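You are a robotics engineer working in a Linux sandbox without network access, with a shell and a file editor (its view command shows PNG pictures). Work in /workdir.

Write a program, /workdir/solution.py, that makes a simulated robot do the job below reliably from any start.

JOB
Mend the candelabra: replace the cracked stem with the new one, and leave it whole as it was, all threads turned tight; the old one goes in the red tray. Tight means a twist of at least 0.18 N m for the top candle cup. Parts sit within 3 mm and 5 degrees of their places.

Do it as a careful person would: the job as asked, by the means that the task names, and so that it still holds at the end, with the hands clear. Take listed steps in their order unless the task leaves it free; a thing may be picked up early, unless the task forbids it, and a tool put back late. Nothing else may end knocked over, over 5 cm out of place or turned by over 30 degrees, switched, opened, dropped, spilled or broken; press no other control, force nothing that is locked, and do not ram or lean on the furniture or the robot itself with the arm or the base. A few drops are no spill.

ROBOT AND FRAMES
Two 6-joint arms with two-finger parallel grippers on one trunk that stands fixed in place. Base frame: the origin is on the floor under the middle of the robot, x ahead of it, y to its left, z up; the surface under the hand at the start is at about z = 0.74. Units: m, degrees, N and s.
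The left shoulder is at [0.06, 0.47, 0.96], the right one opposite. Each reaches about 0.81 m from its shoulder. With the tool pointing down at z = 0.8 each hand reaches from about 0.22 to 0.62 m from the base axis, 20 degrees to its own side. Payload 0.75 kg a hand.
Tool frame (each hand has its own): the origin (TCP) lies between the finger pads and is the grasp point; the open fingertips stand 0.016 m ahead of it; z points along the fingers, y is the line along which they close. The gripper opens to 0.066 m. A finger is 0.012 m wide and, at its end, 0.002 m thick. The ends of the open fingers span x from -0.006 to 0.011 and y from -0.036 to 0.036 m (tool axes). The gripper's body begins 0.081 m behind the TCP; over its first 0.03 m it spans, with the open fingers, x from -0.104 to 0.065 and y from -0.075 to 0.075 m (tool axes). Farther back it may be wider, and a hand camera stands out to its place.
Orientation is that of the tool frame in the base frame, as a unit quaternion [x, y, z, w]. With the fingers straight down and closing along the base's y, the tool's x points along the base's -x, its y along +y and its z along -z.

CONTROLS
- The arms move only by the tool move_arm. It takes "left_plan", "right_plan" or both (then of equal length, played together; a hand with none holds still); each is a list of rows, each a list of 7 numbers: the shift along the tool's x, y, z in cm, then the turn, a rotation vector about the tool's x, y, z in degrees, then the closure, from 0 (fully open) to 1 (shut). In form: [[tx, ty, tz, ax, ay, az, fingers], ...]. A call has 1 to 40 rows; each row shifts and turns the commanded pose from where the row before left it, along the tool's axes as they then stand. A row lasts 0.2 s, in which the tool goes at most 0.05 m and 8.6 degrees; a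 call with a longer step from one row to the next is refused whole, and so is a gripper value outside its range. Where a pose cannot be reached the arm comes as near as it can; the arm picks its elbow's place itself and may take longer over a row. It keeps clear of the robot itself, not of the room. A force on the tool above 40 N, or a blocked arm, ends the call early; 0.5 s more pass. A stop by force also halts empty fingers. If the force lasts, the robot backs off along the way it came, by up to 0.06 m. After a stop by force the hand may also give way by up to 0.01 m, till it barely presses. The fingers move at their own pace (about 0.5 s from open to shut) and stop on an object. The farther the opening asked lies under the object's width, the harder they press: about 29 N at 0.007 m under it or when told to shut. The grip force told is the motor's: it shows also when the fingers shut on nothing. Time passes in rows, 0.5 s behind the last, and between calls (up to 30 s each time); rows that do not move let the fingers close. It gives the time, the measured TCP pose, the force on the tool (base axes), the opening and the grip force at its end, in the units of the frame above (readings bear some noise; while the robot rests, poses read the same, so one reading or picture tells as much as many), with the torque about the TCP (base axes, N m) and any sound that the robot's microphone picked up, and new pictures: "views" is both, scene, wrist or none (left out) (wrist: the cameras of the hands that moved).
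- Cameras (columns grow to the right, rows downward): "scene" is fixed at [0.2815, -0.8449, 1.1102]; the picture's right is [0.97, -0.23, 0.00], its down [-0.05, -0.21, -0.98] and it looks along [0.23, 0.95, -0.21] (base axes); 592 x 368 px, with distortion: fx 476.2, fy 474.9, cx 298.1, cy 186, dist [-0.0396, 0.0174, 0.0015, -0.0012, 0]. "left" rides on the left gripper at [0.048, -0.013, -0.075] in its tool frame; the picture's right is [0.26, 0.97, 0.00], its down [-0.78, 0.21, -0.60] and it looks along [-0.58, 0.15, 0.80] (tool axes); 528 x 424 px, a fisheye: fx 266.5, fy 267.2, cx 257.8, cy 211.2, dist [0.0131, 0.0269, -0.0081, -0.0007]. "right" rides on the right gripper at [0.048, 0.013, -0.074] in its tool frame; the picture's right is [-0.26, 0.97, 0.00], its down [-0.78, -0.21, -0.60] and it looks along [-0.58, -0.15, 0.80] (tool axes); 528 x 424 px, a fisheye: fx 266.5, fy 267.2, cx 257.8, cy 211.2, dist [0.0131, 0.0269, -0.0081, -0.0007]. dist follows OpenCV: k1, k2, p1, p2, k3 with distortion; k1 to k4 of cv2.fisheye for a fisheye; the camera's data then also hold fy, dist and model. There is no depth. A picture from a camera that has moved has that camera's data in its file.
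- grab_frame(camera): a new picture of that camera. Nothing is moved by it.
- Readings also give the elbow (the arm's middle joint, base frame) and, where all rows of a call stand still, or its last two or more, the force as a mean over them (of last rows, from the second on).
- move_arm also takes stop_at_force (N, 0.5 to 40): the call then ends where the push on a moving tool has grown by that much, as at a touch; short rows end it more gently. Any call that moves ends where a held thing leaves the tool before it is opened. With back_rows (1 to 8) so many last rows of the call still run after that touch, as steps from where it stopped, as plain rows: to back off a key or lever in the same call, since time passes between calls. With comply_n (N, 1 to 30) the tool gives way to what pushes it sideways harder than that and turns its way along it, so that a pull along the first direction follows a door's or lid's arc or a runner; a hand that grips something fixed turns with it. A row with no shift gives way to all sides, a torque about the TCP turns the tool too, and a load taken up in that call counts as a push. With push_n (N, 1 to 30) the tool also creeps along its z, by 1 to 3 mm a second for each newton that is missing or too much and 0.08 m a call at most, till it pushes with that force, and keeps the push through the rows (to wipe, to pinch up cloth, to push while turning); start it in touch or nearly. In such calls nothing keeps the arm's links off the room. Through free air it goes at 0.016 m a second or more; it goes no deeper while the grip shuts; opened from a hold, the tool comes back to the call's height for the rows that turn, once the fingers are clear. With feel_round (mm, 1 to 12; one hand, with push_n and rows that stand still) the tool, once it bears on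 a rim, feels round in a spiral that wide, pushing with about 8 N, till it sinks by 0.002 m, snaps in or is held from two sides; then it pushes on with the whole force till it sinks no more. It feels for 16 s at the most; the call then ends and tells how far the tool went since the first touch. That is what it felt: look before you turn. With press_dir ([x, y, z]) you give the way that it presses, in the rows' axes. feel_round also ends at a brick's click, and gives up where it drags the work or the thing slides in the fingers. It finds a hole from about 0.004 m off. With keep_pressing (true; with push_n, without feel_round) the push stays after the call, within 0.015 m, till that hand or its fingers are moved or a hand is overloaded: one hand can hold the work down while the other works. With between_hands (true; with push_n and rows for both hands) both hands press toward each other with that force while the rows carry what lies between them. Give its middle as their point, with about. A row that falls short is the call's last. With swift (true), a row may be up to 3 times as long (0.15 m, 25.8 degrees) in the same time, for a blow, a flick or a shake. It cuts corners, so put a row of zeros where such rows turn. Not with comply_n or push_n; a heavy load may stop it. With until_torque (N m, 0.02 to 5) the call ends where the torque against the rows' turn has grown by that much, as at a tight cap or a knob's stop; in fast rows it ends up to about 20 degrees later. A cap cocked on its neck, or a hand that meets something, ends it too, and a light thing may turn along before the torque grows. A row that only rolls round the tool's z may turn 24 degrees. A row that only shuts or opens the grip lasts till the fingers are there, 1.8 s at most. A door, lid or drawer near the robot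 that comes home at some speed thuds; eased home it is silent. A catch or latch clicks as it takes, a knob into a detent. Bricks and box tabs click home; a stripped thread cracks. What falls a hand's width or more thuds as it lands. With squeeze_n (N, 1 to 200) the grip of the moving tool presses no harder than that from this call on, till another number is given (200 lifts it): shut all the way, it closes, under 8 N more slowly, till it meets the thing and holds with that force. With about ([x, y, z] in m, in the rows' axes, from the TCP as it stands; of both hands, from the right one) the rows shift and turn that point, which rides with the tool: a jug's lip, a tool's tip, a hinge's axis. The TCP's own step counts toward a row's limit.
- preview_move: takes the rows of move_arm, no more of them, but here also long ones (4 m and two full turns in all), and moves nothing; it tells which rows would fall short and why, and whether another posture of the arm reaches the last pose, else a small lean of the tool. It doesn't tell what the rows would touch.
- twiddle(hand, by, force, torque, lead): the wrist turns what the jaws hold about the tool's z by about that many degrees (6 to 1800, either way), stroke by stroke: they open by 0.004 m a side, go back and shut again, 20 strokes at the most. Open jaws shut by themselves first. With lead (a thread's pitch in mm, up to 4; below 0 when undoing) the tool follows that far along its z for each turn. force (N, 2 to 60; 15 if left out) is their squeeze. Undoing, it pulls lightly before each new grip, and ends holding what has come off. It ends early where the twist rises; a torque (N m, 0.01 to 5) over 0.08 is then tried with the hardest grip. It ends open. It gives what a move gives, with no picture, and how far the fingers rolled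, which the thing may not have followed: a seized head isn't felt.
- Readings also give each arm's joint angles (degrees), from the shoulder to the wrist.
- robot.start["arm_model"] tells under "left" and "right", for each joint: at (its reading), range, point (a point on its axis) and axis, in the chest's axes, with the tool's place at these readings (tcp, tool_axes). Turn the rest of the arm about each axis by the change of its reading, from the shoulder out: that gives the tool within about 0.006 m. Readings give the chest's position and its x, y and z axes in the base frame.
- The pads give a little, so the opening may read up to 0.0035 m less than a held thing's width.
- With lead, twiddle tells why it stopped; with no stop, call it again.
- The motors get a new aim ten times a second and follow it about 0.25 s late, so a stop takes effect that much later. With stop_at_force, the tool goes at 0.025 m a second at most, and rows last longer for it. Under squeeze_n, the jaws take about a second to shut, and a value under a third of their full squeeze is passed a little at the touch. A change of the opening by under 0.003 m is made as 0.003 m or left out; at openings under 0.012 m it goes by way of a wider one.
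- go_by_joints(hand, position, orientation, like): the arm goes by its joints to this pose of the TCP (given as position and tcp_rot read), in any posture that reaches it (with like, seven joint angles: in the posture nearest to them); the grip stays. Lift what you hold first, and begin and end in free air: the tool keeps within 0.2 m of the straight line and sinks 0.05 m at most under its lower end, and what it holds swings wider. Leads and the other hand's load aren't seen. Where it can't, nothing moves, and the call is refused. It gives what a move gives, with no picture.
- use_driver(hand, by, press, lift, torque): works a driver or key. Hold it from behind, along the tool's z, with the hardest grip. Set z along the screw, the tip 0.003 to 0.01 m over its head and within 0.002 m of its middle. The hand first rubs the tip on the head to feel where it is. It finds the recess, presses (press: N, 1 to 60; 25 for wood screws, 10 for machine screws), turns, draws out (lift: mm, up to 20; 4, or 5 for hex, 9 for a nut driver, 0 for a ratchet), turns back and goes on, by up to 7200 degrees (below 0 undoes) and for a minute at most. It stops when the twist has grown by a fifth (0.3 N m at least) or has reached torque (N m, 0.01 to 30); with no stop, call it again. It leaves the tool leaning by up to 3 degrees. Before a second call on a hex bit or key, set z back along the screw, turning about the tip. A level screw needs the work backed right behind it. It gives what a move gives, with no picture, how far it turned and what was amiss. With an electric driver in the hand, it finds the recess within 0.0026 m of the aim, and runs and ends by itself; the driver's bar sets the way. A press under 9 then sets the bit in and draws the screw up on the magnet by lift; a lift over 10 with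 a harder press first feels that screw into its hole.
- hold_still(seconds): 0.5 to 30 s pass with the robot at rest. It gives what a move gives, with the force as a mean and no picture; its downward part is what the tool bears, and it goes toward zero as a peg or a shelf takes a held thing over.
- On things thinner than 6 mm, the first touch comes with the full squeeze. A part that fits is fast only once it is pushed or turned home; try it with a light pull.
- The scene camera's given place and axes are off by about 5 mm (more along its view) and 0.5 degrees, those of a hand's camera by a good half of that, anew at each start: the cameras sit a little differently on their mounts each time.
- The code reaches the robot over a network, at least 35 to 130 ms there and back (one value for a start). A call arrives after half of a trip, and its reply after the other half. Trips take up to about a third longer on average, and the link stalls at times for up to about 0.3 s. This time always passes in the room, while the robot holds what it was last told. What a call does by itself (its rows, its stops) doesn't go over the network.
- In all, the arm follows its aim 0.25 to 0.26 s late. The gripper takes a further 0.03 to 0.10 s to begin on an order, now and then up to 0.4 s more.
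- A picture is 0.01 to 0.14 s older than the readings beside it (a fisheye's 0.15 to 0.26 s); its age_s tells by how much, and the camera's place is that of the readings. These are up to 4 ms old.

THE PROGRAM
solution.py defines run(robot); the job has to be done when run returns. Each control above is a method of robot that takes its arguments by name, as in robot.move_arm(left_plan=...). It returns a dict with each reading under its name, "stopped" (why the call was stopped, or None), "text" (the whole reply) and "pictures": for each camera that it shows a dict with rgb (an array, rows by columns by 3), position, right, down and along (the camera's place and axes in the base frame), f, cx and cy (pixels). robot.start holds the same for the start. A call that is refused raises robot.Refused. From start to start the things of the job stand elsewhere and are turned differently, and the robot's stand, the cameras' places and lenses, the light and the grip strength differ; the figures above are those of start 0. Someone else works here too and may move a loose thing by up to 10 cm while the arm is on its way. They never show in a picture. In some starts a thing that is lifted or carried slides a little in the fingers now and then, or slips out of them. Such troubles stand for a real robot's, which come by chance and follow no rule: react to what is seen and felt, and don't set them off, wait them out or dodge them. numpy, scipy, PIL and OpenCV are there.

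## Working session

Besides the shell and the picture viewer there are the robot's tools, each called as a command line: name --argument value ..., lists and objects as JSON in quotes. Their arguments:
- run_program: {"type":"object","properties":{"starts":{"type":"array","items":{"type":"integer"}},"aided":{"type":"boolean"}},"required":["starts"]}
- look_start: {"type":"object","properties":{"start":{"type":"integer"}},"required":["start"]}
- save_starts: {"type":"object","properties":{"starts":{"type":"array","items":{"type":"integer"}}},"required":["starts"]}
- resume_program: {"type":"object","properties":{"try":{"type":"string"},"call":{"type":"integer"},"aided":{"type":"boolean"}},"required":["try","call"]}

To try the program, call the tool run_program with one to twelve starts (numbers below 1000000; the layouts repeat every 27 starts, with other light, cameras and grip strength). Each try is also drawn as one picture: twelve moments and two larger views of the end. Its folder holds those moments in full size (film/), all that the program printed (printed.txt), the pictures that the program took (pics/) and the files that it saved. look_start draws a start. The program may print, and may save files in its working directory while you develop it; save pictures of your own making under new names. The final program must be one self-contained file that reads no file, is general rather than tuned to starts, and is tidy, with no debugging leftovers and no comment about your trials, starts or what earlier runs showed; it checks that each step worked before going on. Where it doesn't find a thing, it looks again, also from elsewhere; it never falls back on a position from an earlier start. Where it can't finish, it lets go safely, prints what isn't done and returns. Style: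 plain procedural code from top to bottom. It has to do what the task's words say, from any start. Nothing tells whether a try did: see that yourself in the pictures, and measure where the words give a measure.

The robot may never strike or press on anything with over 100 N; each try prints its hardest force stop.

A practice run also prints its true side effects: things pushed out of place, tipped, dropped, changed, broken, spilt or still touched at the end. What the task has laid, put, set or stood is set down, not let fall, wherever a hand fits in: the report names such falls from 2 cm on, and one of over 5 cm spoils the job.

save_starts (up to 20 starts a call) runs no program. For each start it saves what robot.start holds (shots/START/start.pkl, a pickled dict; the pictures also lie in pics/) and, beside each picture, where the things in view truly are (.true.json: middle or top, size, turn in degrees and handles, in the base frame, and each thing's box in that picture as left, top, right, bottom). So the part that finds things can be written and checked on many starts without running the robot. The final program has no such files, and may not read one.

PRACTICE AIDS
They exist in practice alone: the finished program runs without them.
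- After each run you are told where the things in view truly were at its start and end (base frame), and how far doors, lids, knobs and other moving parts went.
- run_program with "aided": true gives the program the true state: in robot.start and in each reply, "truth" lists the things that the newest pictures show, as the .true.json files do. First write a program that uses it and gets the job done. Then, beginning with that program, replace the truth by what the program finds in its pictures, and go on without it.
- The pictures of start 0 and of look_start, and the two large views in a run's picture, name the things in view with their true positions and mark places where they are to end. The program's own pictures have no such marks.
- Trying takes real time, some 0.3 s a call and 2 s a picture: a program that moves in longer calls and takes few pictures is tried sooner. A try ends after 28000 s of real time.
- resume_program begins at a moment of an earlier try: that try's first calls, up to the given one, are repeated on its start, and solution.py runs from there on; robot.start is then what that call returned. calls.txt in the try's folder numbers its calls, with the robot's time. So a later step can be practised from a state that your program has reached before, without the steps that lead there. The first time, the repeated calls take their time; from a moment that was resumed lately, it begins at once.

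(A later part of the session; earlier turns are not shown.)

```bash
cd /workdir; cat src/d_handle.py
```

```text
# ---------------------------------------------------------------- picking up and setting down

TRAVEL_HEIGHT = 1.0
STAND_OFF = 60 * MM
OFF_ROD = ROD_HEIGHT + 15 * MM


def tool_axes(arm):
    return chain(arm, arm.posture)[1]


def rise(arm, height=TRAVEL_HEIGHT):
    if arm.pos[2] < height - 10 * MM:
        glide(arm, *pose_for(arm, at_height(arm.pos, height), tool_axes(arm)))


def travel(arm, pos, rot):
    """Go up, over everything on the table, and down to a pose."""
    if norm((pos - arm.pos) * FLAT) > 30 * MM:
        rise(arm)
        glide(arm, *pose_for(arm, at_height(pos, max(pos[2], TRAVEL_HEIGHT)), rot))
        if pos[2] > TRAVEL_HEIGHT - 12 * MM:
            return
    glide(arm, pos, rot, step=0.02)


def sight(job, view, part, span, twist):
    """Locate a part that stands on the table or sits on the rod, and note where it is."""
    pos, rots, enough = part.pos, [part.rot @ turn for turn in turns(part, twist)], GOOD_FIT
    if part.mounted:
        pos = job.foot + part.seat * UP
    if part.mounted and part is job.cup:  # the pan under it has the clearer outline
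        if not sight(job, view, job.pan, span, 15 * DEG):
            return False
        pos, span, enough = job.pan.pos + (part.seat - job.pan.seat + 4 * MM) * UP, 3 * MM, 0.4
    fit = locate(view, part.shape, pos, rots, span, 6 * MM, 1 * DEG, surroundings(job, part))
    if fit.score < enough:
        return False
    part.pos = fit.pos
    if part.period:
        part.rot = rot_z(bearing(fit.rot[:, 0]))
    if part.mounted and part is not job.cup:
        job.foot = at_height(part.pos, np.clip(part.pos[2] - part.seat, TABLE - 4 * MM, TABLE + 4 * MM))
    return True


def grip_pose(arm, part, pitch, back=0.0):
    """The TCP pose for gripping a part where it is, or some way back along the fingers."""
    askew = bearing(part.pos - arm.shoulder) - bearing(part.rot[:, 0])
    roll = wrapped(askew, np.pi) if part.shape is ARMS else np.clip(wrapped(askew), -2.7, 2.7) * part.astray
    place = part.pos + part.height * UP
    return pose_for(arm, place, facing(arm, place, pitch, roll), part.pad + back * UP)


def reach_for(job, arm, part, pitch):
    """Bring the open fingers round a part."""
    if part.mounted:
        part.pos = job.foot + part.seat * UP
    arm.closure = 0.0
    travel(arm, *grip_pose(arm, part, pitch, STAND_OFF))
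    if not sight(job, look(arm), part, 14 * MM, 45 * DEG):
        raise Setback("the %s is not where it was" % part.name)
    glide(arm, *grip_pose(arm, part, pitch, 0.6 * STAND_OFF), step=0.01)
    glide(arm, *grip_pose(arm, part, pitch, 1 * MM), step=0.008)
    centre_on(job, arm, part, 1.5 * MM)


def centre_on(job, arm, part, height_within):
    if not sight(job, look(arm), part, 7 * MM, 5 * DEG):
        raise Setback("the %s is not between the fingers" % part.name)
    settle(arm, part.pos + part.height * UP - arm.rot @ part.pad, 1.2 * MM, height_within, tries=3)


def close_on(arm, part, squeeze=200):
    if part.faced is None:
        part.faced = bearing(part.rot[:, 0])
    set_gap(arm, 0, squeeze)
    if abs(arm.gap - part.width) > 5 * MM:
        raise Setback("the fingers did not close on the %s" % part.name)
    arm.held = part
    part.hold = Record(pos=(part.pos - arm.pos) @ arm.rot * (1, 0, 1), rot=arm.rot.T @ part.rot)


def held_pose(arm):
    return arm.pos + arm.rot @ arm.held.hold.pos, arm.rot @ arm.held.hold.rot


def check_hold(job, arm, view):
    """Measure how the held part sits in the fingers, even if it has slid or tilted. Returns whether it was made out."""
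    part, (pos, rot), others = arm.held, held_pose(arm), surroundings(job, arm.held)
    rots = [rot @ turn for turn in turns(part, 10 * DEG)]
    fit = locate(view, part.shape, pos, rots, 5 * MM, 5 * MM, 0.05 * DEG, others)
    if fit.score < 0.65:
        slid = locate(view, part.shape, pos - 12 * MM * UP, rots, 9 * MM, 16 * MM, 0.05 * DEG, others)
        fit = slid if slid.score > fit.score + 0.05 else fit
    if fit.score < 0.65:
        middle = fit.pos + part.height * rot[:, 2]
        rots = [turned(angle * DEG * arm.rot[:, 1]) @ rot for angle in range(-30, 31, 6)]
        tilted = best_fit(locate(view, part.shape, middle - part.height * rot[:, 2], [rot], 6 * MM, 6 * MM, 3 * DEG, others)
                          for rot in rots)
        fit = tilted if tilted.score > fit.score + 0.1 else fit
    if fit.score >= GOOD_FIT:
        part.hold = Record(pos=(fit.pos - view.tcp) @ view.tool, rot=view.tool.T @ fit.rot)
    return fit.score >= GOOD_FIT


def carry_pose(arm, pos):
    """The TCP pose that has the held part upright at pos."""
    hold = arm.held.hold
    return pose_for(arm, pos, facing(arm, pos, np.arctan2(-hold.rot[2, 2], -hold.rot[0, 2])), hold.pos)


def open_on(arm):
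    """Open the fingers round the held part, and note where it is left."""
    part, (pos, rot) = arm.held, held_pose(arm)
    part.pos, part.rot = part.pos if part.mounted else at_height(pos, TABLE), rot_z(bearing(rot[:, 0]))
    arm.held = None
    set_gap(arm, part.width + 16 * MM)


def let_go(arm):
    open_on(arm)
    glide(arm, *pose_for(arm, arm.pos - 45 * MM * arm.rot[:, 2], tool_axes(arm)), step=0.012)


def lift(arm, height):
    """Raise the held part slowly until its bottom is at a height above the table."""
    arm.held.mounted = False
    glide(arm, *pose_for(arm, at_height(held_pose(arm)[0], TABLE + height), tool_axes(arm), arm.held.hold.pos), step=0.006)


def take(job, arm, part, pitch):
    reach_for(job, arm, part, pitch)
    close_on(arm, part)
    lift(arm, OFF_ROD if part.mounted else 30 * MM)


def set_down(job, arm, place):
    """Stand the held part at a place."""
    travel(arm, *carry_pose(arm, place + 70 * MM * UP))
    check_hold(job, arm, look(arm))
    lower_to(arm, place, 0.015)
    let_go(arm)


def lower_to(arm, place, step):
    glide(arm, *carry_pose(arm, place + 10 * MM * UP), step=step)
    glide(arm, *carry_pose(arm, place - 2 * MM * UP), step=0.003, learn=False)


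def swivel(arm, angle, sink=0.0):
    """Turn the held part about its own upright axis."""
    middle, path = held_pose(arm)[0], [posture_now(arm)]
    for share in np.linspace(0, 1, int(abs(angle) / (6 * DEG)) + 2)[1:]:
        turn = rot_z(share * angle)
        path.append(joints_near(arm, middle + turn @ (arm.pos - middle) - share * sink * UP, turn @ arm.rot, path[-1]))
    follow(arm, path, learn=False)


def turn_on_rod(job, part, direction):
    """With the open fingers round a part, turn it on the rod until it faces in a direction."""
    close_on(job.left, part)
    swivel(job.left, wrapped(direction - bearing(part.rot[:, 0]), part.period))
    open_on(job.left)


# ---------------------------------------------------------------- putting a part on the rod

def rod_tip(job, view, blockers):
    """Where a view shows the tip of the rod."""
    fit = locate(view, stack(job), job.foot, span=14 * MM, rise=6 * MM, lean=1 * DEG, blockers=blockers)
    if fit.score < GOOD_FIT:
        raise Setback("the candelabra is not where it was")
    return fit.pos + ROD_HEIGHT * fit.rot[:, 2]


def watch(job):
    """Bring the right hand's camera level with the tip of the rod."""
    arm = job.right
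    way = (job.foot - arm.shoulder) * FLAT
    go_to_lookout(arm, min(norm(way) - 0.135, 0.75), bearing(way) / DEG, 0.935, 25)


def watched_offset(job):
    """From the held part's hole to the rod's tip, as the right camera sees it; and the direction across its view."""
    left, view = job.left, look(job.right)
    fingers, (pos, rot) = fingers_at(left.pos, left.rot, left.gap), held_pose(left)
    tip = rod_tip(job, view, fingers + placed(left.held.shape, pos, rot))
    shift = tip - job.foot - ROD_HEIGHT * UP
    fit = locate(view, left.held.shape, pos + shift, [rot], 8 * MM, 6 * MM, 1 * DEG, placed(fingers, shift))
    return tip - fit.pos, unit(np.cross(UP, tip - view.pos))


def onto_rod(job, depth):
    """Bring the hole of the held part over the tip of the rod and at least depth far down on it."""
    arm = job.left
    hover = 13 * MM if arm.held.shape is STEM else 40 * MM
    travel(arm, *carry_pose(arm, job.foot + (ROD_HEIGHT + hover) * UP))
    view = look(arm)
    if not check_hold(job, arm, view):
        raise Setback("the %s does not sit right in the fingers" % arm.held.name)
    tip = rod_tip(job, view, placed(arm.held.shape, *held_pose(arm)))
    own_across = unit(np.cross(UP, tip - view.pos))
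    job.foot = tip - ROD_HEIGHT * UP
    watch(job)
    glide(arm, *carry_pose(arm, tip + 8 * MM * UP), step=0.01)
    for attempt in range(6):
        (offset, across), hole = watched_offset(job), held_pose(arm)[0]
        if attempt and offset[2] > depth:
            job.foot = tip - ROD_HEIGHT * UP
            return stand_back(job.right)
        tip = hole + np.linalg.solve([own_across, across, UP], [own_across @ (tip - hole), across @ offset, offset[2]])
        if attempt:
            nudge(arm, 5 * MM * UP)
        settle(arm, tip + 3 * MM * UP - arm.rot @ arm.held.hold.pos, 0.6 * MM)
        nudge(arm, tip - (depth + 3.5 * MM) * UP - held_pose(arm)[0], learn=False)
    raise Setback("the %s does not go on the rod" % arm.held.name)


def slide_on(job):
    """Thread the held part on the rod and leave it on its seat."""
    arm, part = job.left, job.left.held
    onto_rod(job, 3 * MM)
    part.pos = seat = job.foot + part.seat * UP
    lower_to(arm, seat, 0.006)
    part.mounted = True
    let_go(arm)
    if not sight(job, look(arm), part, 12 * MM, 10 * DEG) or abs(part.pos[2] - seat[2]) > 8 * MM:
        raise Setback("the %s is not on its seat" % part.name)


# ---------------------------------------------------------------- the thread

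STROKE = 315 * DEG
PRESS = 13
# Twists in N m as the wrist reads them; about a quarter of that is its own friction.
SNUG, FIRM, TIGHT = 0.13, 0.27, 0.34


def roll_to(arm, angle, **options):
    """Turn the wrist alone."""
    turn = np.eye(6)[5] * (angle - arm.posture[5])
    count = int(abs(turn[5]) / (23 * DEG)) + 1
    arm.posture = arm.posture + turn
    return send(arm, [arm.aim + turn * (k + 1) / count for k in range(count)], **options)


def grip_cup(job, roll, squeeze=200):
    roll_to(job.left, roll)
    centre_on(job, job.left, job.cup, 3.5 * MM)
    close_on(job.left, job.cup, squeeze)


def stroke(job, way, count, **options):
    """Turn the cup through one stroke of the wrist.

    The grip is so light that the candelabra is not rocked, and gets firmer once count strokes should have done.
    """
    grip_cup(job, -way * STROKE / 2, 5 if count < 8 else 8)
    return roll_to(job.left, way * STROKE / 2, **options)


def wrench(job, way, enough):
    """Turn the cup a little with the hardest grip, pressing the foot on the table. Returns the twists on the way."""
    arm = job.left
    grip_cup(job, -way * 28 * DEG)
    pressing = np.outer([0.4, 0.8, 1], give(arm, -PRESS))
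    send(arm, arm.aim + pressing)
    twists = [0.0]
    for angle in range(-24, 33, 4):
        roll_to(arm, way * angle * DEG)
        twists.append(-way * arm.torque @ arm.rot[:, 2])
        if np.mean(twists[-2:]) > enough:
            break
    roll_to(arm, arm.posture[5] - way * twists[-1] / STIFFNESS[5])
    send(arm, arm.aim - pressing)
    open_on(arm)
    return np.convolve(twists, [0.5, 0.5], "valid")


def comes_up(arm):
    """Try with a light pull whether the held cup is off its thread."""
    start, height = posture_now(arm), arm.pos[2]
    path = np.linspace(start, start + give(arm, 7), 4)
    follow(arm, path, learn=False)
    if arm.pos[2] > height + 2.5 * MM:
        return True
    follow(arm, path[::-1], learn=False)
    return False


def loosen(job, cup):
    """Undo the cup as far as its thread surely still holds it."""
    reach_for(job, job.left, cup, PLUMB)
    if not job.strokes and not any(wrench(job, -1, np.inf)[-1] < SNUG for _ in range(3)):
        raise Setback("the candle cup does not come loose")
    while job.strokes < 6:
        job.strokes += 1
        stroke(job, -1, job.strokes)
        open_on(job.left)
    roll_to(job.left, 0)


def unscrew(job):
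    """Turn the loosened cup until it comes off, and lift it."""
    arm = job.left
    reach_for(job, arm, job.cup, PLUMB)
    for _ in range(5):
        job.strokes += 1
        stroke(job, -1, job.strokes)
        set_gap(arm, 0)
        if comes_up(arm):
            lift(arm, OFF_ROD + 10 * MM)
            return roll_to(arm, 0)
        open_on(arm)
    raise Setback("the candle cup does not come off")


def start_thread(job):
    """Put the held cup on the rod and turn it until the thread has taken it."""
    arm = job.left
    for _ in range(3):
        onto_rod(job, 1.2 * MM)
        swivel(arm, -55 * DEG, 1 * MM)
        if not comes_up(arm):
            job.cup.mounted = True
            return let_go(arm)
    raise Setback("the thread does not take the candle cup")


def screw_home(job):
    """Run the cup down its thread and turn it tight."""
    arm, cup = job.left, job.cup
    reach_for(job, arm, cup, PLUMB)
    twist = 0.0
    for count in range(1, 15):
        if twist < SNUG:
            seated = stroke(job, 1, count, until_torque=0.07)
            open_on(arm)
            if not seated and count < 8:
                continue
        before, twist = twist, wrench(job, 1, TIGHT).max()
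        if twist > TIGHT or min(before, twist) > FIRM:
            print("The candle cup is tight: the wrist read %.2f N m." % twist)
            return
    raise Setback("the candle cup does not get tight")
```

```bash
cd /workdir; cat src/e_job.py; cat dev/wrap.py dev/build.sh dev/s.sh dev/o.sh
```

```text
# ---------------------------------------------------------------- the job

def clear_the_way(job):
    """Move each part that stands awkwardly to a better place."""
    for part in loose_parts(job):
        if part.astray:
            if part.shape is not ARMS:
                part.rot = rot_z(bearing(part.pos - job.foot))  # turns the slim side of the hand toward the rod
            take(job, job.left, part, PLUMB)
            set_down(job, job.left, part.place)
            plan_places(job)


def prepare(job, part):
    survey(job)
    plan_places(job)


def put_aside(job, part):
    arm = job.left
    take_stock(job)
    if not part.mounted:
        return
    if part is job.branches:
        reach_for(job, arm, part, PLUMB)
        turn_on_rod(job, part, bearing(job.foot - arm.shoulder))
    if part is job.cup:
        unscrew(job)
    else:
        take(job, arm, part, part.pitch)
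    set_down(job, arm, part.place)


def to_relay(job, stem):
    """Stand a stem where both hands can take it from the side."""
    stem.place = job.relay
    if not at_relay(job, stem):
        take(job, job.left, stem, stem.pitch if stem.mounted else STEEP)
        set_down(job, job.left, stem.place)


def discard(job, stem):
    arm = job.right
    take_stock(job)
    if job.parts[0] is not stem:
        return
    clear_the_way(job)
    if stem.mounted or norm((stem.pos - arm.shoulder) * FLAT) > 0.6:
        to_relay(job, stem)
    stand_back(job.left)
    take(job, arm, stem, SLANTED if at_relay(job, stem) else STEEP)
    floor = job.tray.pos + 4 * MM * UP
    travel(arm, *carry_pose(arm, floor + 70 * MM * UP))
    held = placed(STEM, *held_pose(arm))
    if locate(look(arm), TRAY, job.tray.pos, [job.tray.rot], 12 * MM, 6 * MM, blockers=held).score < 0.7:
        raise Setback("the tray is not where it was")
    set_down(job, arm, floor)
    if not sight(job, look(arm), stem, 12 * MM, 0):
        raise Setback("the %s is not in the tray" % stem.name)
    job.parts = job.parts[1:]
    stand_back(arm)


def turn_back(job, part):
    """Turn a part that is not round back to how it faced at first."""
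    def askew():
        return abs(wrapped(part.faced - bearing(part.rot[:, 0]), part.period)) > 2 * DEG
    if askew():
        reach_for(job, job.left, part, PLUMB)
    for _ in range(3):
        if askew():
            turn_on_rod(job, part, part.faced)
            centre_on(job, job.left, part, 3 * MM)


def mount(job, part):
    if part is job.new:
        take_stock(job)
    if not part.mounted:
        clear_the_way(job)
        if part is job.new:
            to_relay(job, part)
        take(job, job.left, part, part.pitch)
        if part is job.cup:
            start_thread(job)
        else:
            slide_on(job)
    if part.period:
        turn_back(job, part)


def tighten(job, cup):
    mount(job, cup)
    screw_home(job)


def inspect(job, part):
    """Look with the right hand's camera whether every part is on its seat."""
    views = [overview(job)] + close_ups(job.right, job.foot)
    stand_back(job.right)
    whole = [locate(view, stack(job), job.foot, span=14 * MM, rise=6 * MM, lean=1 * DEG) for view in views]
    for part in job.parts:
        scores = [locate(view, part.shape, fit.pos + part.seat * fit.rot[:, 2], [fit.rot @ part.rot], 2 * MM, 2 * MM,
                         blockers=placed(stack(job, part), fit.pos, fit.rot)).score for view, fit in zip(views, whole)]
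        if max(scores) < GOOD_FIT:
            raise GiveUp("the %s is not seen on its seat" % part.name)


def free_hands(job):
    """Put down what is held, open the fingers and take both hands away."""
    for arm in sorted((job.right, job.left), key=lambda arm: bool(arm.held)):
        if arm.held and not arm.held.mounted:
            lift(arm, OFF_ROD)
            set_down(job, arm, arm.held.place)
        arm.held = None
        set_gap(arm, OPENING)
        stand_back(arm)


def persist(job, step, part):
    """Do a step; after a setback, free the hands, find out how things stand, and try again."""
    for attempt in range(5):
        try:
            if attempt:
                free_hands(job)
            if attempt and job.relay is not None:
                take_stock(job, part)
            return step(job, part)
        except Setback as setback:
            print("Setback: %s." % setback)
    raise GiveUp("there were too many setbacks")


def run(robot):
    job = new_job(robot)
    above_stem = [job.collar, job.branches, job.ball, job.pan, job.cup]
    steps = [("find the %s", prepare, job.new), ("loosen the %s", loosen, job.cup)]
    steps += [("take off the %s", put_aside, part) for part in reversed(above_stem)]
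    steps += [("put the %s in the tray", discard, job.old)]
    steps += [("put on the %s", mount, part) for part in [job.new] + above_stem]
    steps += [("tighten the %s", tighten, job.cup), ("check all parts up to the %s", inspect, job.cup)]
    try:
        while steps:
            persist(job, *steps[0][1:])
            steps.pop(0)
        print("The candelabra is mended.")
    except (GiveUp, robot.Refused) as trouble:
        print("Stopped: %s. Not done: %s." % (trouble, ", ".join(words % part.name for words, _, part in steps)))
        for _ in range(3):
            try:
                return free_hands(job)
            except (GiveUp, Setback, robot.Refused) as trouble:
                print("While letting go: %s." % trouble)


# ======== dev wrapper: logging and replay
import sys as _sys, pickle as _pk, time as _time, traceback as _tb
class _Stop(BaseException): pass
class _Robot:
    def __init__(self, robot, replay=None, upto=0):
        self._r = robot; self.log = []; self.n = 0; self.truth = {}; self.upto = upto
        self.old = _pk.load(open('/workdir/runs/%s/log.pkl' % replay, 'rb')) if replay else None
        self.start = self.old[0][2] if replay else _pk.load(open('/workdir/runs/%s/log.pkl' % SNAP[0], 'rb'))[0][2] if SNAP else dict(robot.start)
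        self.log.append(('start', {}, self.start)); self.last = self.start
        self.Refused = robot.Refused if robot else type('Refused', (Exception,), {})
    def __getattr__(self, name):
        def call(**kw):
            if self.n < self.upto and self.n + 1 < len(self.old):
                nm, k, r = self.old[self.n + 1]
                if nm != name or [a for a in k if 'plan' in a] != [a for a in kw if 'plan' in a] or k.get('camera') != kw.get('camera'):
                    print('REPLAY MISMATCH at', self.n + 1, nm, name); raise _Stop()
            elif self._r is None: raise _Stop()
            else: r = dict(getattr(self._r, name)(**kw))
            self.n += 1; self.log.append((name, kw, r))
            if 'time_s' in r: self.last = r
            if r.get('truth') and name == 'grab_frame':
                ch = []
                for t in r['truth']:
                    o = self.truth.get(t['name']); self.truth[t['name']] = t
                    if o and 'centre' in t and 'yaw' in t and (o['centre'], o['yaw'], o.get('tilt')) != (t['centre'], t['yaw'], t.get('tilt')): ch.append('%s %d %d %d y%d t%d' % (t['name'].replace('new stem', 'new').split()[-1], *np.round(np.array(t['centre'])*1000), t['yaw'], t.get('tilt') or 0))
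                if ch: say('TRUTH', '; '.join(ch))
            extra = [l for l in r['text'].split('\n') if 'out of reach' in l or not l.startswith(('left', 'right', 'time_s', 'chest', 'taken'))]
            if r.get('stopped') or extra: say('!!', r.get('stopped'), extra)
            return r
        return call
def say(*a):
    print('[%d %.0fs]' % (_R.n, _R.last['time_s']), *a)
def mm(v): return (np.asarray(v)*1000).round(1)
def dg(v): return (np.asarray(v)/DEG).round(2)
def _hook(name, fn):
    if name not in globals(): return
    orig = globals()[name]
    def f(*a, **k):
        r = orig(*a, **k); fn(r, *a, **k); return r
    globals()[name] = f
_FITS = []
def _on_refine(r, v, shape, pos, rot, slack, blockers=(), *a, **k):
    _FITS.append((_R.n, [(v.picture['rgb'], outline(v, placed(shape, r.pos, r.rot), blockers).pixels)]))
    say('  fit#%d' % (len(_FITS)-1), v.arm.name[0], '%s%d' % (shape[0].colour, len(shape)), mm(r.pos), 'tilt', dg(r.rot[:2, 2]).round(1), 'yaw %.0f sc %.2f sup %.2f n %d' % (bearing(r.rot[:, 0])/DEG, r.score, r.support, r.count))
_hook('refine', _on_refine)
_hook('follow', lambda r, arm, path, *a, **k: say('    mv', arm.name[0], len(path)-1, mm(arm.pos), 'err', mm(arm.pos-chain(arm, path[-1])[0]), 'q', dg(arm.q[3:]).round(0), 'F', arm.force.round(1), 'gap', mm(arm.gap)))
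_hook('set_gap', lambda r, arm, gap, *a, **k: say('    gap', arm.name[0], mm(gap), '->', mm(arm.gap), mm(arm.pos)))
_hook('calibrate_joints', lambda r, arms, views, *a: say('calib', r, [dg(a.offset) for a in arms]))
def _on_send(r, arm, aims, **k):
    e = _R.log[-1][2]
    if 'aim' in e: arm.aim = e['aim']
    else: e['aim'] = arm.aim.copy()
_hook('send', _on_send)
_hook('roll_to', lambda r, arm, *a, **k: say('    roll', dg(arm.q[5]), 'lag', dg(arm.aim[5]-arm.q[5]), mm(arm.pos), 'F', arm.force.round(1), 'Tr %.2f' % -(arm.torque @ arm.rot[:, 2]), 'gap', mm(arm.gap)))
_hook('watched_offset', lambda r, job: say('OFFSET', job.left.held.name, mm(r[0]), 'across %.1f' % mm(r[0] @ r[1]), 'own', mm(job.foot + ROD_HEIGHT * UP - held_pose(job.left)[0])))
_hook('comes_up', lambda r, arm: say('COMES', r))
_hook('wrench', lambda r, *a: say('WRENCH', r.round(2)))
_hook('out_of_place', lambda r, j, v, t: r and say('MISSING', t.name))
_hook('plan_places', lambda r, job: say('PLAN foot', mm(job.foot)[:2], 'relay', mm(job.relay)[:2], [(p.name[:4], int(p.astray), mm(p.place)[:2].astype(int).tolist()) for p in job.parts if hasattr(p, 'place')]))
_hook('best_place', lambda r, job, m: say('  margin %d' % mm(np.min(m, axis=0).max())))
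_hook('check_hold', lambda r, job, arm, v: say('  HOLD', mm(arm.held.hold.pos), 'pitch %.1f side %.1f' % (np.arctan2(-arm.held.hold.rot[2, 2], -arm.held.hold.rot[0, 2])/DEG, arm.held.hold.rot[1, 2]/DEG)))
_SNAPS = {}; _K = [0]; _persist = persist; _BASE = [0]
def persist(job, step, *a):
    k = _K[0]; _K[0] += 1
    if SNAP and k < SNAP[1]: return
    if SNAP and k == SNAP[1]:
        _BASE[0], old = _pk.load(open('/workdir/runs/%s/snaps.pkl' % SNAP[0], 'rb'))[k]; old = _pk.loads(old)
        for name, v in vars(old).items():
            if name in ('left', 'right'): v.robot = _R; vars(getattr(job, name)).update(vars(v))
            elif hasattr(v, 'mounted'): vars(getattr(job, name)).update({x: y for x, y in vars(v).items() if x in ('pos', 'rot', 'mounted', 'place', 'astray') or not hasattr(getattr(job, name), x)})
            elif name != 'parts': setattr(job, {'yaw': 'spread'}.get(name, name), v)
        job.parts = job.parts[-len(old.parts):]
    job.left.robot = job.right.robot = None; _SNAPS[k] = (_BASE[0] + _R.n, _pk.dumps(job)); job.left.robot = job.right.robot = _R
    say('STEP', k, 'call', _SNAPS[k][0], step.__name__, [getattr(x, 'name', '') for x in a])
    if k == UNTIL: raise _Stop()
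    return _persist(job, step, *a)
_run = run
def run(robot, replay=()):
    global _R
    np.set_printoptions(suppress=True, precision=3, linewidth=220)
    _R = _Robot(robot, *replay); t0 = _time.time(); out = _sys.stdout
    if robot: _sys.stdout = open('out.txt', 'w', buffering=1)
    try: _run(_R)
    except _Stop: pass
    except Exception: out.write(_tb.format_exc()[-500:])
    finally:
        _sys.stdout = out
        if robot:
            _pk.dump(_R.log, open('log.pkl', 'wb')); _pk.dump(_SNAPS, open('snaps.pkl', 'wb')); open('snap.txt', 'w').write(' '.join(map(str, SNAP)))
            idx = {id(p['rgb']): (i, c) for i, e in enumerate(_R.log) for c, p in e[2].get('pictures', {}).items()}
            _pk.dump([(n, [(idx.get(id(im), im), px) for im, px in vs]) for n, vs in _FITS], open('fits.pkl', 'wb'))
            print(''.join([l for l in open('out.txt') if not l.startswith('[')][-3:])[-400:], 'real %.0f s cpu %.0f' % (_time.time()-t0, _time.process_time()))
#!/bin/bash
# usage: [X=extra.py] [UNTIL=step] build.sh [snap_run step]   (prints the call number to resume from)
cd /workdir
cat src/*.py $X > solution.py
if [ -n "$1" ]; then R=$(basename runs/$1*); echo "SNAP = ('$R', $2)" >> solution.py; python3 -c "import pickle;print('$R', pickle.load(open('runs/$R/snaps.pkl','rb'))[$2][0])"; else echo "SNAP = ()" >> solution.py; fi
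echo "UNTIL = ${UNTIL:-None}" >> solution.py
cat dev/wrap.py >> solution.py
python3 -m py_compile solution.py
#!/bin/bash
# s.sh run : compact summary
/workdir/dev/o.sh $1 ${2:-0} 9999 'OFFSET|STEP|!!|Setb|COMES|WRENCH|MISSING|TRUTH foot|Stopp' | sed -E 's/; .*//; s/ call [0-9]+//; s/ own .*//; s/OFFSET [a-z ]*/O/; s/ [0-9]+s\]/]/; s/TRUTH //; s/ 833 / /; s/stopped in row [0-9]+ \(left hand\)://' | awk '/STEP/{printf "\n"} {printf "%s ", $0}'; echo
#!/bin/bash
# o.sh run from [to] [grep]
awk -v a=$2 -v b=${3:-99999} '{n=substr($1,2)+0} /^\[/{ok=(n>=a && n<=b)} ok' /workdir/runs/$1*/out.txt | sed 's/  */ /g; s/\[ /[/g' | grep -E "${4:-.}" | cut -c1-${W:-200}
```

```bash
cd /workdir; ls runs | tail -20; for s in 82 87 101 107 85; do echo "=== $s"; dev/s.sh 031_start$s | cut -c1-700; done
```

```text
027_start125
028_start57
028_start68
029_start57
030_start66
030_start67
030_start77
030_start83
031_start101
031_start104
031_start105
031_start107
031_start81
031_start82
031_start85
031_start86
031_start87
031_start88
031_start94
031_start97
=== 82

[0] STEP 0 prepare ['new stem'] 
[25] STEP 1 loosen ['candle cup'] [55] WRENCH [0.04 0.09 0.1 0.08 0.07 0.11 0.11 0.05 0.03 0.04 0.03 0.05 0.04 0.01 0. ] 
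[89] STEP 2 put_aside ['candle cup'] [107] COMES True [113] foot 433 85 y-4 t0 
[117] STEP 3 put_aside ['drip pan'] 
[139] STEP 4 put_aside ['ball'] 
[161] STEP 5 put_aside ['arm piece'] 
[192] STEP 6 put_aside ['collar'] 
[211] STEP 7 discard ['cracked stem'] [245] !! stopped in row 5 (right hand): the held thing left the tool Setback: the cracked stem slipped out. Setback: the cracked stem is not where it was. Setback: the cracked stem is not where it was. Setback: the cracked stem is not where it was. Setback: the cracked stem is not where it was. Stopped: there were too many setbacks. Not done: put the cracked stem in the tray, put on the new stem, put on the collar, put on the arm piece, put on the ball, put on the drip pan, put on the candle 
=== 87

[0] STEP 0 prepare ['new stem'] 
[25] STEP 1 loosen ['candle cup'] [54] WRENCH [0.08 0.13 0.11 0.11 0.08 0.08 0.08 0.1 0.09 0.05 0.05 0.06 0.06 0.07 0.09] [56] foot 448 91 y45 t0 [62] foot 448 90 y45 t0 
[87] STEP 2 put_aside ['candle cup'] [103] COMES True [109] foot 449 91 y46 t0 
[113] STEP 3 put_aside ['drip pan'] 
[132] STEP 4 put_aside ['ball'] 
[154] STEP 5 put_aside ['arm piece'] 
[186] STEP 6 put_aside ['collar'] 
[207] STEP 7 discard ['cracked stem'] [231] !! None ["left hand out of reach, approached as far as the arm can: row 4 (row 4: the arm can't take that pose from this posture 
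[253] STEP 8 mount ['new stem'] Setback: the candelabra is not where it was. [291] !!  the held thing left the tool Setback: the new stem slipped out. Setback: the new stem is not where it was. [369] !! None ["left hand out of reach, approached as far as the arm can: row 9 (row 9: the arm would meet the robot's body [370] !! None ["left hand out of reach, approached as far as the arm can: row 1 (row 1: the arm would meet the robot's body [371] !! None ["left hand out of reach, approached as far as the arm can: row 1 (row 1: the arm would meet the robot's body Setback: the new stem is not where it was. [401] !! None ["left hand out of reach, approached as far as the arm can: row 9 (row 9: the
=== 101

[0] STEP 0 prepare ['new stem'] 
[25] STEP 1 loosen ['candle cup'] [55] WRENCH [0.05 0.1 0.08 0.07 0.06 0.08 0.09 0.06 0.03 0.05 0.05 0.02 0.01 0.02 0.04] 
[87] STEP 2 put_aside ['candle cup'] [105] COMES True [111] foot 360 87 y52 t0 
[115] STEP 3 put_aside ['drip pan'] 
[136] STEP 4 put_aside ['ball'] 
[157] STEP 5 put_aside ['arm piece'] 
[186] STEP 6 put_aside ['collar'] 
[206] STEP 7 discard ['cracked stem'] 
[251] STEP 8 mount ['new stem'] [265] !!  the held thing left the tool Setback: the new stem slipped out. Setback: the new stem is not where it was. Setback: the new stem is not where it was. Setback: the new stem is not where it was. Setback: the new stem is not where it was. Stopped: there were too many setbacks. Not done: put on the new stem, put on the collar, put on the arm piece, put on the ball, put on the drip pan, put on the candle cup, tighten the candle cup, chec 
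=== 107

[0] STEP 0 prepare ['new stem'] 
[25] STEP 1 loosen ['candle cup'] [57] WRENCH [0.04 0.09 0.09 0.08 0.09 0.08 0.08 0.1 0.06 0.04 0.07 0.07 0.07 0.07 0.06] [74] foot 432 46 y49 t0 
[94] STEP 2 put_aside ['candle cup'] [109] COMES True 
[119] STEP 3 put_aside ['drip pan'] [130] !!  the held thing left the tool Setback: the drip pan slipped out. [170] !!  the held thing left the tool Setback: the drip pan slipped out. 
[196] STEP 4 put_aside ['ball'] [211] foot 432 47 y49 t0 
[215] STEP 5 put_aside ['arm piece'] 
[247] STEP 6 put_aside ['collar'] 
[266] STEP 7 discard ['cracked stem'] [289] !! None ["right hand out of reach, approached as far as the arm can: row 6 (row 6: the arm can't take that pose from this posture 
[312] STEP 8 mount ['new stem'] [325] !!  the held thing left the tool Setback: the new stem slipped out. Setback: the new stem is not between the fingers. [393] !! None ["left hand out of reach, approached as far as the arm can: row 5 (row 5: the arm can't take that pose from this posture [425] !!  the held thing left the tool Setback: the collar slipped out. Setback: the new stem is not where it was. Setback: the new stem is not where it was. Stopped: there were too many setbacks. Not done: put on the new stem, put on the collar, put on the arm piece, put on the ball, put on the drip pan, put on the candle cup, tighten the candle cup, chec 
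=== 85

[0] STEP 0 prepare ['new stem'] 
[25] STEP 1 loosen ['candle cup'] [54] WRENCH [0.06 0.12 0.12 0.09 0.07 0.08 0.08 0.07 0.09 0.06 0.04 0.06 0.07 0.06 0.05] 
[86] STEP 2 put_aside ['candle cup'] [102] COMES True [103] !!  the held thing left the tool Setback: the candle cup slipped out. Stopped: the candle cup is nowhere to be seen. Not done: take off the candle cup, take off the drip pan, take off the ball, take off the arm piece, take off the collar, put the cracked stem in the tra 
```

```bash
cd /workdir; echo 82; dev/o.sh 031_start82 236 250; echo 87;  dev/o.sh 031_start87 253 296; echo 101;  dev/o.sh 031_start101 255 268
```

```text
82
[236 445s] mv r 10 [368.3 -60.3 821.1] err [0.4 0.9 0.1] q [4. -4. -7.] F [-0.2 -0.7 -0.3] gap 65.9
[237 445s] TRUTH stem 386 -27 773 y-13 t0
[237 445s] fit#173 r blue1 [396.3 -29. 740.3] tilt [0. 0.2] yaw -12 sc 0.76 sup 0.83 n 138
[238 448s] mv r 3 [379.1 -51.2 803.8] err [-0.9 -0.8 -0.5] q [4. -5. -8.] F [-1.3 -1.7 0.2] gap 65.9
[239 451s] mv r 5 [393.2 -29.9 777.9] err [-1.9 0.7 -1.7] q [2. -4. -5.] F [-0.8 -1. -0.8] gap 65.9
[240 451s] fit#174 r blue1 [395. -26.6 740.1] tilt [-1.2 -0.4] yaw -12 sc 0.68 sup 0.66 n 213
[240 451s] fit#175 r blue1 [397. -27.7 740.2] tilt [-0. -0.3] yaw -10 sc 0.36 sup 0.33 n 211
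[241 453s] mv r 1 [395.2 -28.9 778.6] err [0.5 -1.5 -0.9] q [4. -4. -8.] F [-1. -0.7 -0.1] gap 65.9
[242 454s] mv r 1 [395.3 -27.6 779.3] err [0.8 -1. -0.5] q [4. -4. -8.] F [-0.8 -1. -0.3] gap 65.9
[243 455s] gap r 0 -> 50.7 [394.8 -27.3 779.4]
[244 458s] mv r 5 [392.6 -26.6 805.7] err [-2. 0.6 -3.6] q [3. -1. -7.] F [1. 1.6 -2.6] gap 50.7
[245 460s] !! stopped in row 5 (right hand): the held thing left the tool; the commanded pose is now the measured one ['stopped in row 5 (right hand): the held thing left the tool; the commanded pose 
Setback: the cracked stem slipped out.
[246 461s] gap r 66.0 -> 65.9 [392.6 -25.2 957.4]
[247 463s] mv r 2 [392.9 -24.7 1012.2] err [0.3 0.5 12.2] q [2. 29. -5.] F [-2. 0.3 -0.1] gap 65.9
[248 465s] mv r 8 [412.5 -282.4 1061.8] err [-0.7 -0.1 1.8] q [3. 65. -7.] F [-0.1 0.4 -0.8] gap 65.9
[249 466s] gap l 66.0 -> 65.9 [418. 440.8 1040.9]
[250 467s] mv l 1 [417.2 439.6 1038.8] err [-1.4 1. -1.2] q [-0. 47. 0.] F [0. 0.5 0. ] gap 65.9
87
[253 482s] mv r 6 [411.9 -282.4 1060.1] err [-1. -0.2 0.1] q [4. 60. 3.] F [0.5 0.2 0.1] gap 66.1
[253 482s] STEP 8 call 253 mount ['new stem']
[254 485s] mv l 8 [260.5 290.8 1084.6] err [0. 1.4 4.6] q [-1. 82. -1.] F [2.1 0. 0.3] gap 66.1
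[255 485s] fit#226 l blue1 [492.1 253.2 734.4] tilt [-0. -0.] yaw -1 sc 0.82 sup 0.95 n 39
[255 485s] fit#227 l brass1 [565.8 119. 736.9] tilt [0. -0.] yaw 9 sc 0.92 sup 1.00 n 20
[255 485s] fit#228 l brass17 [361.2 318.2 737.1] tilt [-0. 0.] yaw 154 sc 0.75 sup 0.80 n 155
[255 485s] fit#229 l brass1 [614.7 166.9 740.6] tilt [0. -0.] yaw 33 sc 0.94 sup 1.00 n 29
[255 485s] fit#230 l brass3 [285.8 259. 737.4] tilt [-0. 0.] yaw -54 sc 0.59 sup 0.69 n 39
[255 485s] fit#231 l brass3 [287. 257.9 739. ] tilt [0. -0.] yaw -55 sc 0.53 sup 0.61 n 39
[256 488s] mv l 7 [476.3 263. 996.6] err [-1.3 1. -3.4] q [-1. 59. -0.] F [1. -0.3 0.2] gap 66.1
[257 490s] mv l 9 [474.5 263.7 834.5] err [-3.1 1.7 -1.3] q [-1. 31. -1.] F [-1.1 1. -1.1] gap 66.1
[258 490s] fit#232 l blue1 [488.4 252.8 740.2] tilt [0. 0.3] yaw -1 sc 0.82 sup 0.89 n 130
[259 492s] mv l 3 [478.6 258.1 812.6] err [-1. 0.9 -0.5] q [-1. 28. -1.] F [2.3 -0.9 1.2] gap 66.1
[260 495s] mv l 5 [487.8 253. 778.3] err [-1.5 0.6 -1.5] q [-1. 25. -0.] F [-0.5 -1.2 -0.7] gap 66.1
[261 495s] fit#233 l blue1 [487.5 254.8 740.7] tilt [0.1 -0.9] yaw 0 sc 0.79 sup 0.95 n 212
[262 496s] mv l 1 [488.9 251.6 779.3] err [-0.8 -2.1 -0.3] q [-1. 24. -0.] F [1.6 -0.1 -1.5] gap 66.1
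[263 498s] mv l 1 [487.4 253.4 777.9] err [-1.1 -1.6 -1.2] q [-2. 24. -0.] F [3.5 -1.3 0.2] gap 66.1
[264 499s] mv l 1 [488.2 254.4 778.1] err [-0.1 -0.9 -0.9] q [-2. 24. -0.] F [2.1 -1.1 -2. ] gap 66.1
[265 500s] gap l 0 -> 51.0 [488.3 254.6 778.2]
[266 502s] mv l 5 [489.2 255.3 806.4] err [0.8 0.8 -1.2] q [-1. 29. -1.] F [2.7 -0.9 -2.2] gap 51.0
[267 505s] mv l 6 [490.8 257.1 1000.6] err [1.6 1.7 0.6] q [-1. 61. -1.] F [-1.5 0.2 -1.5] gap 51.0
[268 508s] mv l 10 [375.8 -45.7 999.5] err [-4.6 -0. -0.5] q [-1. 74. -1.] F [0.4 1. -2.5] gap 51.0
[269 511s] mv l 8 [377.8 -44.3 841.2] err [-2.6 1.3 -6.3] q [-1. 54. -1.] F [1.8 -3.7 -2.1] gap 50.8
[270 511s] TRUTH new 387 -44 835 y-154 t1
[270 511s] fit#234 l blue1 [377.3 -43.5 803.7] tilt [0.4 -0.8] yaw -29 sc 0.73 sup 0.95 n 194
[270 511s] HOLD [11.8 -0.1 35.6] pitch 72.1 side -0.1
[271 513s] mv l 4 [378.1 -44. 785.8] err [-2.1 1.2 -1.7] q [-1. 46. -1.] F [-0.6 -0.2 -2.3] gap 50.8
[272 514s] mv l 4 [378.2 -45.5 778.4] err [-2. -0.3 2.9] q [-1. 45. -1.] F [-2.2 3.2 -1.9] gap 50.8
[273 515s] gap l 67.0 -> 65.8 [378.2 -45.5 778.6]
[274 517s] mv l 4 [370.5 -33.3 825.1] err [-0.4 0.4 3.7] q [-1. 47. -1.] F [-2. 2.4 -1.4] gap 65.8
[275 520s] mv l 5 [370.4 -33.2 1000.5] err [-0.1 0.1 0.5] q [-1. 75. -1.] F [-2.1 4.2 -2.6] gap 65.8
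[276 524s] mv l 13 [349.9 0.8 1008.7] err [2.3 -2.8 8.7] q [-1. -9. -1.] F [0.9 -1.7 -0.4] gap 65.8
[277 528s] mv l 11 [348.7 1.1 805.5] err [1. -2.5 2.3] q [-1. -41. -1.] F [0.2 0.1 0.4] gap 65.8
[278 528s] TRUTH new 387 -45 773 y-154 t0
[278 528s] fit#235 l blue1 [378.5 -46.1 740.4] tilt [-0.7 0. ] yaw -30 sc 0.61 sup 0.76 n 141
[279 530s] mv l 3 [358.3 -18. 792.3] err [-1.4 -2.4 -1.1] q [-1. -38. -1.] F [0.8 -1.3 -0.1] gap 65.8
[280 532s] mv l 5 [375.2 -42.7 779.3] err [-1.1 -0.1 0.7] q [-0. -34. -1.] F [-0.4 0.1 0.6] gap 65.8
[281 532s] fit#236 l blue1 [377.7 -44.6 740.5] tilt [-0. -0.7] yaw -29 sc 0.64 sup 0.87 n 221
[282 534s] gap l 0 -> 50.5 [377.5 -41.6 780.1]
[283 536s] mv l 5 [377.2 -42.2 807. ] err [-0.3 -0.6 -2.7] q [-1. -31. -1.] F [0.4 -1. -2.2] gap 44.9
[284 539s] mv l 6 [378.9 -42.3 1002.4] err [1.7 -0.1 2.4] q [-2. -4. 0.] F [0.7 -0.7 -1.5] gap 44.9
[285 542s] mv l 5 [439.5 92.4 1002.7] err [2.1 0.2 2.7] q [0. -10. -2.] F [0.8 -0.6 -1.6] gap 44.9
[286 543s] mv l 2 [437.7 92.4 977.5] err [0.3 0.2 -0.1] q [-1. -14. -1.] F [-0.7 1.1 -1. ] gap 44.7
[287 543s] TRUTH new 448 92 949 y-143 t1
[287 543s] fit#237 l blue1 [439.8 86.7 933.7] tilt [0. 0.1] yaw -17 sc 0.16 sup 0.13 n 191
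[287 543s] fit#238 l blue1 [439.1 90.9 938.4] tilt [0. 0.1] yaw -18 sc 0.14 sup 0.14 n 185
[287 543s] fit#239 l blue1 [439.5 89.8 917.1] tilt [0. 0.1] yaw -13 sc 0.61 sup 0.61 n 214
[287 543s] fit#240 l blue1 [439. 90.6 924.9] tilt [0. 0.1] yaw -17 sc 0.27 sup 0.23 n 202
[287 543s] fit#241 l blue1 [449. 79.1 920.4] tilt [-19. 19.3] yaw -12 sc 0.55 sup 0.52 n 210
[287 543s] fit#242 l blue1 [451. 79.5 920.5] tilt [-18.4 16.5] yaw -13 sc 0.60 sup 0.64 n 206
[287 543s] fit#243 l blue1 [447.4 80.1 919.6] tilt [-15.7 17.5] yaw -13 sc 0.57 sup 0.55 n 213
[287 543s] fit#244 l blue1 [448.3 80.2 919.8] tilt [-14.3 15.6] yaw -18 sc 0.62 sup 0.67 n 206
[287 543s] fit#245 l blue1 [445. 83. 918.5] tilt [-12.4 14. ] yaw -13 sc 0.59 sup 0.58 n 208
[287 543s] fit#246 l blue1 [447.1 81. 919.4] tilt [-12.6 14.5] yaw -12 sc 0.59 sup 0.61 n 200
[287 543s] fit#247 l blue1 [443.3 84.6 917.9] tilt [-8.1 10.4] yaw -16 sc 0.57 sup 0.54 n 207
[287 543s] fit#248 l blue1 [444.1 85.3 917.9] tilt [-8.3 8.4] yaw -17 sc 0.55 sup 0.49 n 206
[287 543s] fit#249 l blue1 [441.6 88.3 917.5] tilt [-3.5 2.8] yaw -15 sc 0.62 sup 0.62 n 213
[287 543s] fit#250 l blue1 [439.4 88.8 917.1] tilt [-0.6 2.3] yaw -15 sc 0.68 sup 0.75 n 214
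[287 543s] fit#251 l blue1 [440. 89. 917.2] tilt [-0.8 1.6] yaw -14 sc 0.63 sup 0.66 n 214
[287 543s] fit#252 l blue1 [438.6 90.5 916.8] tilt [-0.2 0.6] yaw -19 sc 0.70 sup 0.82 n 216
[287 543s] fit#253 l blue1 [436.6 91.3 917.8] tilt [4.7 -2.3] yaw -14 sc 0.61 sup 0.63 n 213
[287 543s] fit#254 l blue1 [438.6 90.7 916.8] tilt [-0.2 0.4] yaw -15 sc 0.70 sup 0.80 n 219
[287 543s] fit#255 l blue1 [433.5 94.8 919.1] tilt [9.9 -7.7] yaw -15 sc 0.61 sup 0.64 n 213
[287 543s] fit#256 l blue1 [438.1 91.1 916.8] tilt [1. -0.6] yaw -15 sc 0.69 sup 0.80 n 218
[287 543s] fit#257 l blue1 [431.3 97.2 920.6] tilt [13.8 -12.1] yaw -14 sc 0.57 sup 0.55 n 214
[287 543s] fit#258 l blue1 [433.7 95.4 918.4] tilt [8.9 -8.6] yaw -17 sc 0.58 sup 0.63 n 216
[287 543s] fit#259 l blue1 [429.5 98.6 921.3] tilt [16.6 -14.2] yaw -16 sc 0.59 sup 0.60 n 212
[287 543s] fit#260 l blue1 [431.8 98.4 919.7] tilt [12.8 -15.1] yaw -14 sc 0.55 sup 0.59 n 212
[287 543s] fit#261 l blue1 [427. 101.3 924.5] tilt [21.3 -19.4] yaw -14 sc 0.55 sup 0.53 n 211
[287 543s] fit#262 l blue1 [428.5 102.2 922.1] tilt [19.4 -22.7] yaw -15 sc 0.48 sup 0.50 n 207
[287 543s] HOLD [53.4 -0.5 28.4] pitch 25.1 side 0.0
[287 543s] fit#263 l brass4 [439.3 90.3 740. ] tilt [0. 0.] yaw 0 sc 0.00 sup 0.00 n 0
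[287 543s] fit#264 l brass4 [439.3 90.3 740. ] tilt [0. 0.] yaw 0 sc 0.00 sup 0.00 n 0
Setback: the candelabra is not where it was.
[288 548s] gap r 66.0 -> 66.1 [411.6 -282.8 1062.9]
[289 549s] mv r 1 [413.3 -282.5 1063.6] err [0.3 -0.3 3.6] q [4. 60. 3.] F [-1.2 -0.6 -0.2] gap 66.1
[290 551s] mv l 4 [438. 93.2 1000.3] err [0.3 0.9 -0.1] q [-1. -10. -0.] F [0.9 -0.4 -2.5] gap 44.7
[291 554s] !! stopped in row 6 (left hand): the held thing left the tool; the commanded pose is now the measured one ['heard: thud', 'stopped in row 6 (left hand): the held thing left the tool; the co
Setback: the new stem slipped out.
[292 554s] gap r 66.0 -> 66.1 [413. -282.5 1063.6]
[293 556s] mv r 1 [412.3 -283.8 1059.4] err [-0.7 -1.7 -0.6] q [4. 60. 3.] F [-0.2 -0.4 -0.4] gap 66.1
[294 557s] gap l 66.0 -> 66.1 [377.6 -39.3 1001.7]
[295 562s] mv l 14 [417.7 440.5 1042. ] err [-0.8 1.8 2. ] q [-3. 41. 1.] F [-0.5 0.4 -1.5] gap 66.1
[296 564s] mv l 8 [259.6 289.3 1082.4] err [-0.8 -0.1 2.4] q [-1. 81. -1.] F [2. -0.8 -0.4] gap 66.1
101
[255 473s] mv l 9 [478.3 277.7 837.2] err [-1.1 1. 1.5] q [3. 32. -2.] F [1.2 -0.7 0.5] gap 65.7
[256 473s] fit#240 l blue1 [490.9 269.1 742.1] tilt [-0.2 0.2] yaw -0 sc 0.81 sup 0.84 n 130
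[257 474s] mv l 3 [480. 273.8 812.6] err [-2. 0.6 -2.4] q [3. 29. -1.] F [1.2 -0.5 -0.2] gap 65.7
[258 476s] mv l 5 [487.5 264.8 783.3] err [-4.2 -3.8 1.5] q [3. 25. -2.] F [-2.6 -0.9 1.7] gap 65.4
[259 476s] fit#241 l blue1 [489.1 270.2 742.4] tilt [0.6 -0.8] yaw 1 sc 0.81 sup 0.90 n 204
[260 478s] mv l 1 [488.1 265.8 780.9] err [-1.6 -3.8 -0. ] q [2. 26. -1.] F [-0.2 -1.6 1.1] gap 65.5
[261 479s] mv l 1 [491.6 268.4 782.1] err [1.1 -1.6 0.9] q [2. 25. -1.] F [1.9 -1.7 0.5] gap 65.6
[262 480s] mv l 1 [490. 269.7 780.7] err [-0.3 -0.8 -0.3] q [2. 25. -0.] F [-0.2 -1. 0.7] gap 65.5
[263 482s] gap l 0 -> 51.2 [490.8 272.2 780.7]
[264 484s] mv l 5 [490.9 272. 805.2] err [0.2 -0. -3.1] q [2. 29. -0.] F [2.1 -1.1 -1.5] gap 51.2
[265 486s] !! stopped in row 5 (left hand): the held thing left the tool; the commanded pose is now the measured one ['stopped in row 5 (left hand): the held thing left the tool; the commanded pose is
Setback: the new stem slipped out.
[266 486s] gap r 66.0 -> 65.7 [414.4 -282. 1059.1]
[267 488s] mv r 1 [413.8 -282.6 1058.9] err [0.6 -0.4 -1.1] q [0. 61. 1.] F [-0.3 0. -1.7] gap 65.7
[268 489s] gap l 66.0 -> 65.8 [491.9 271.5 957.2]
```

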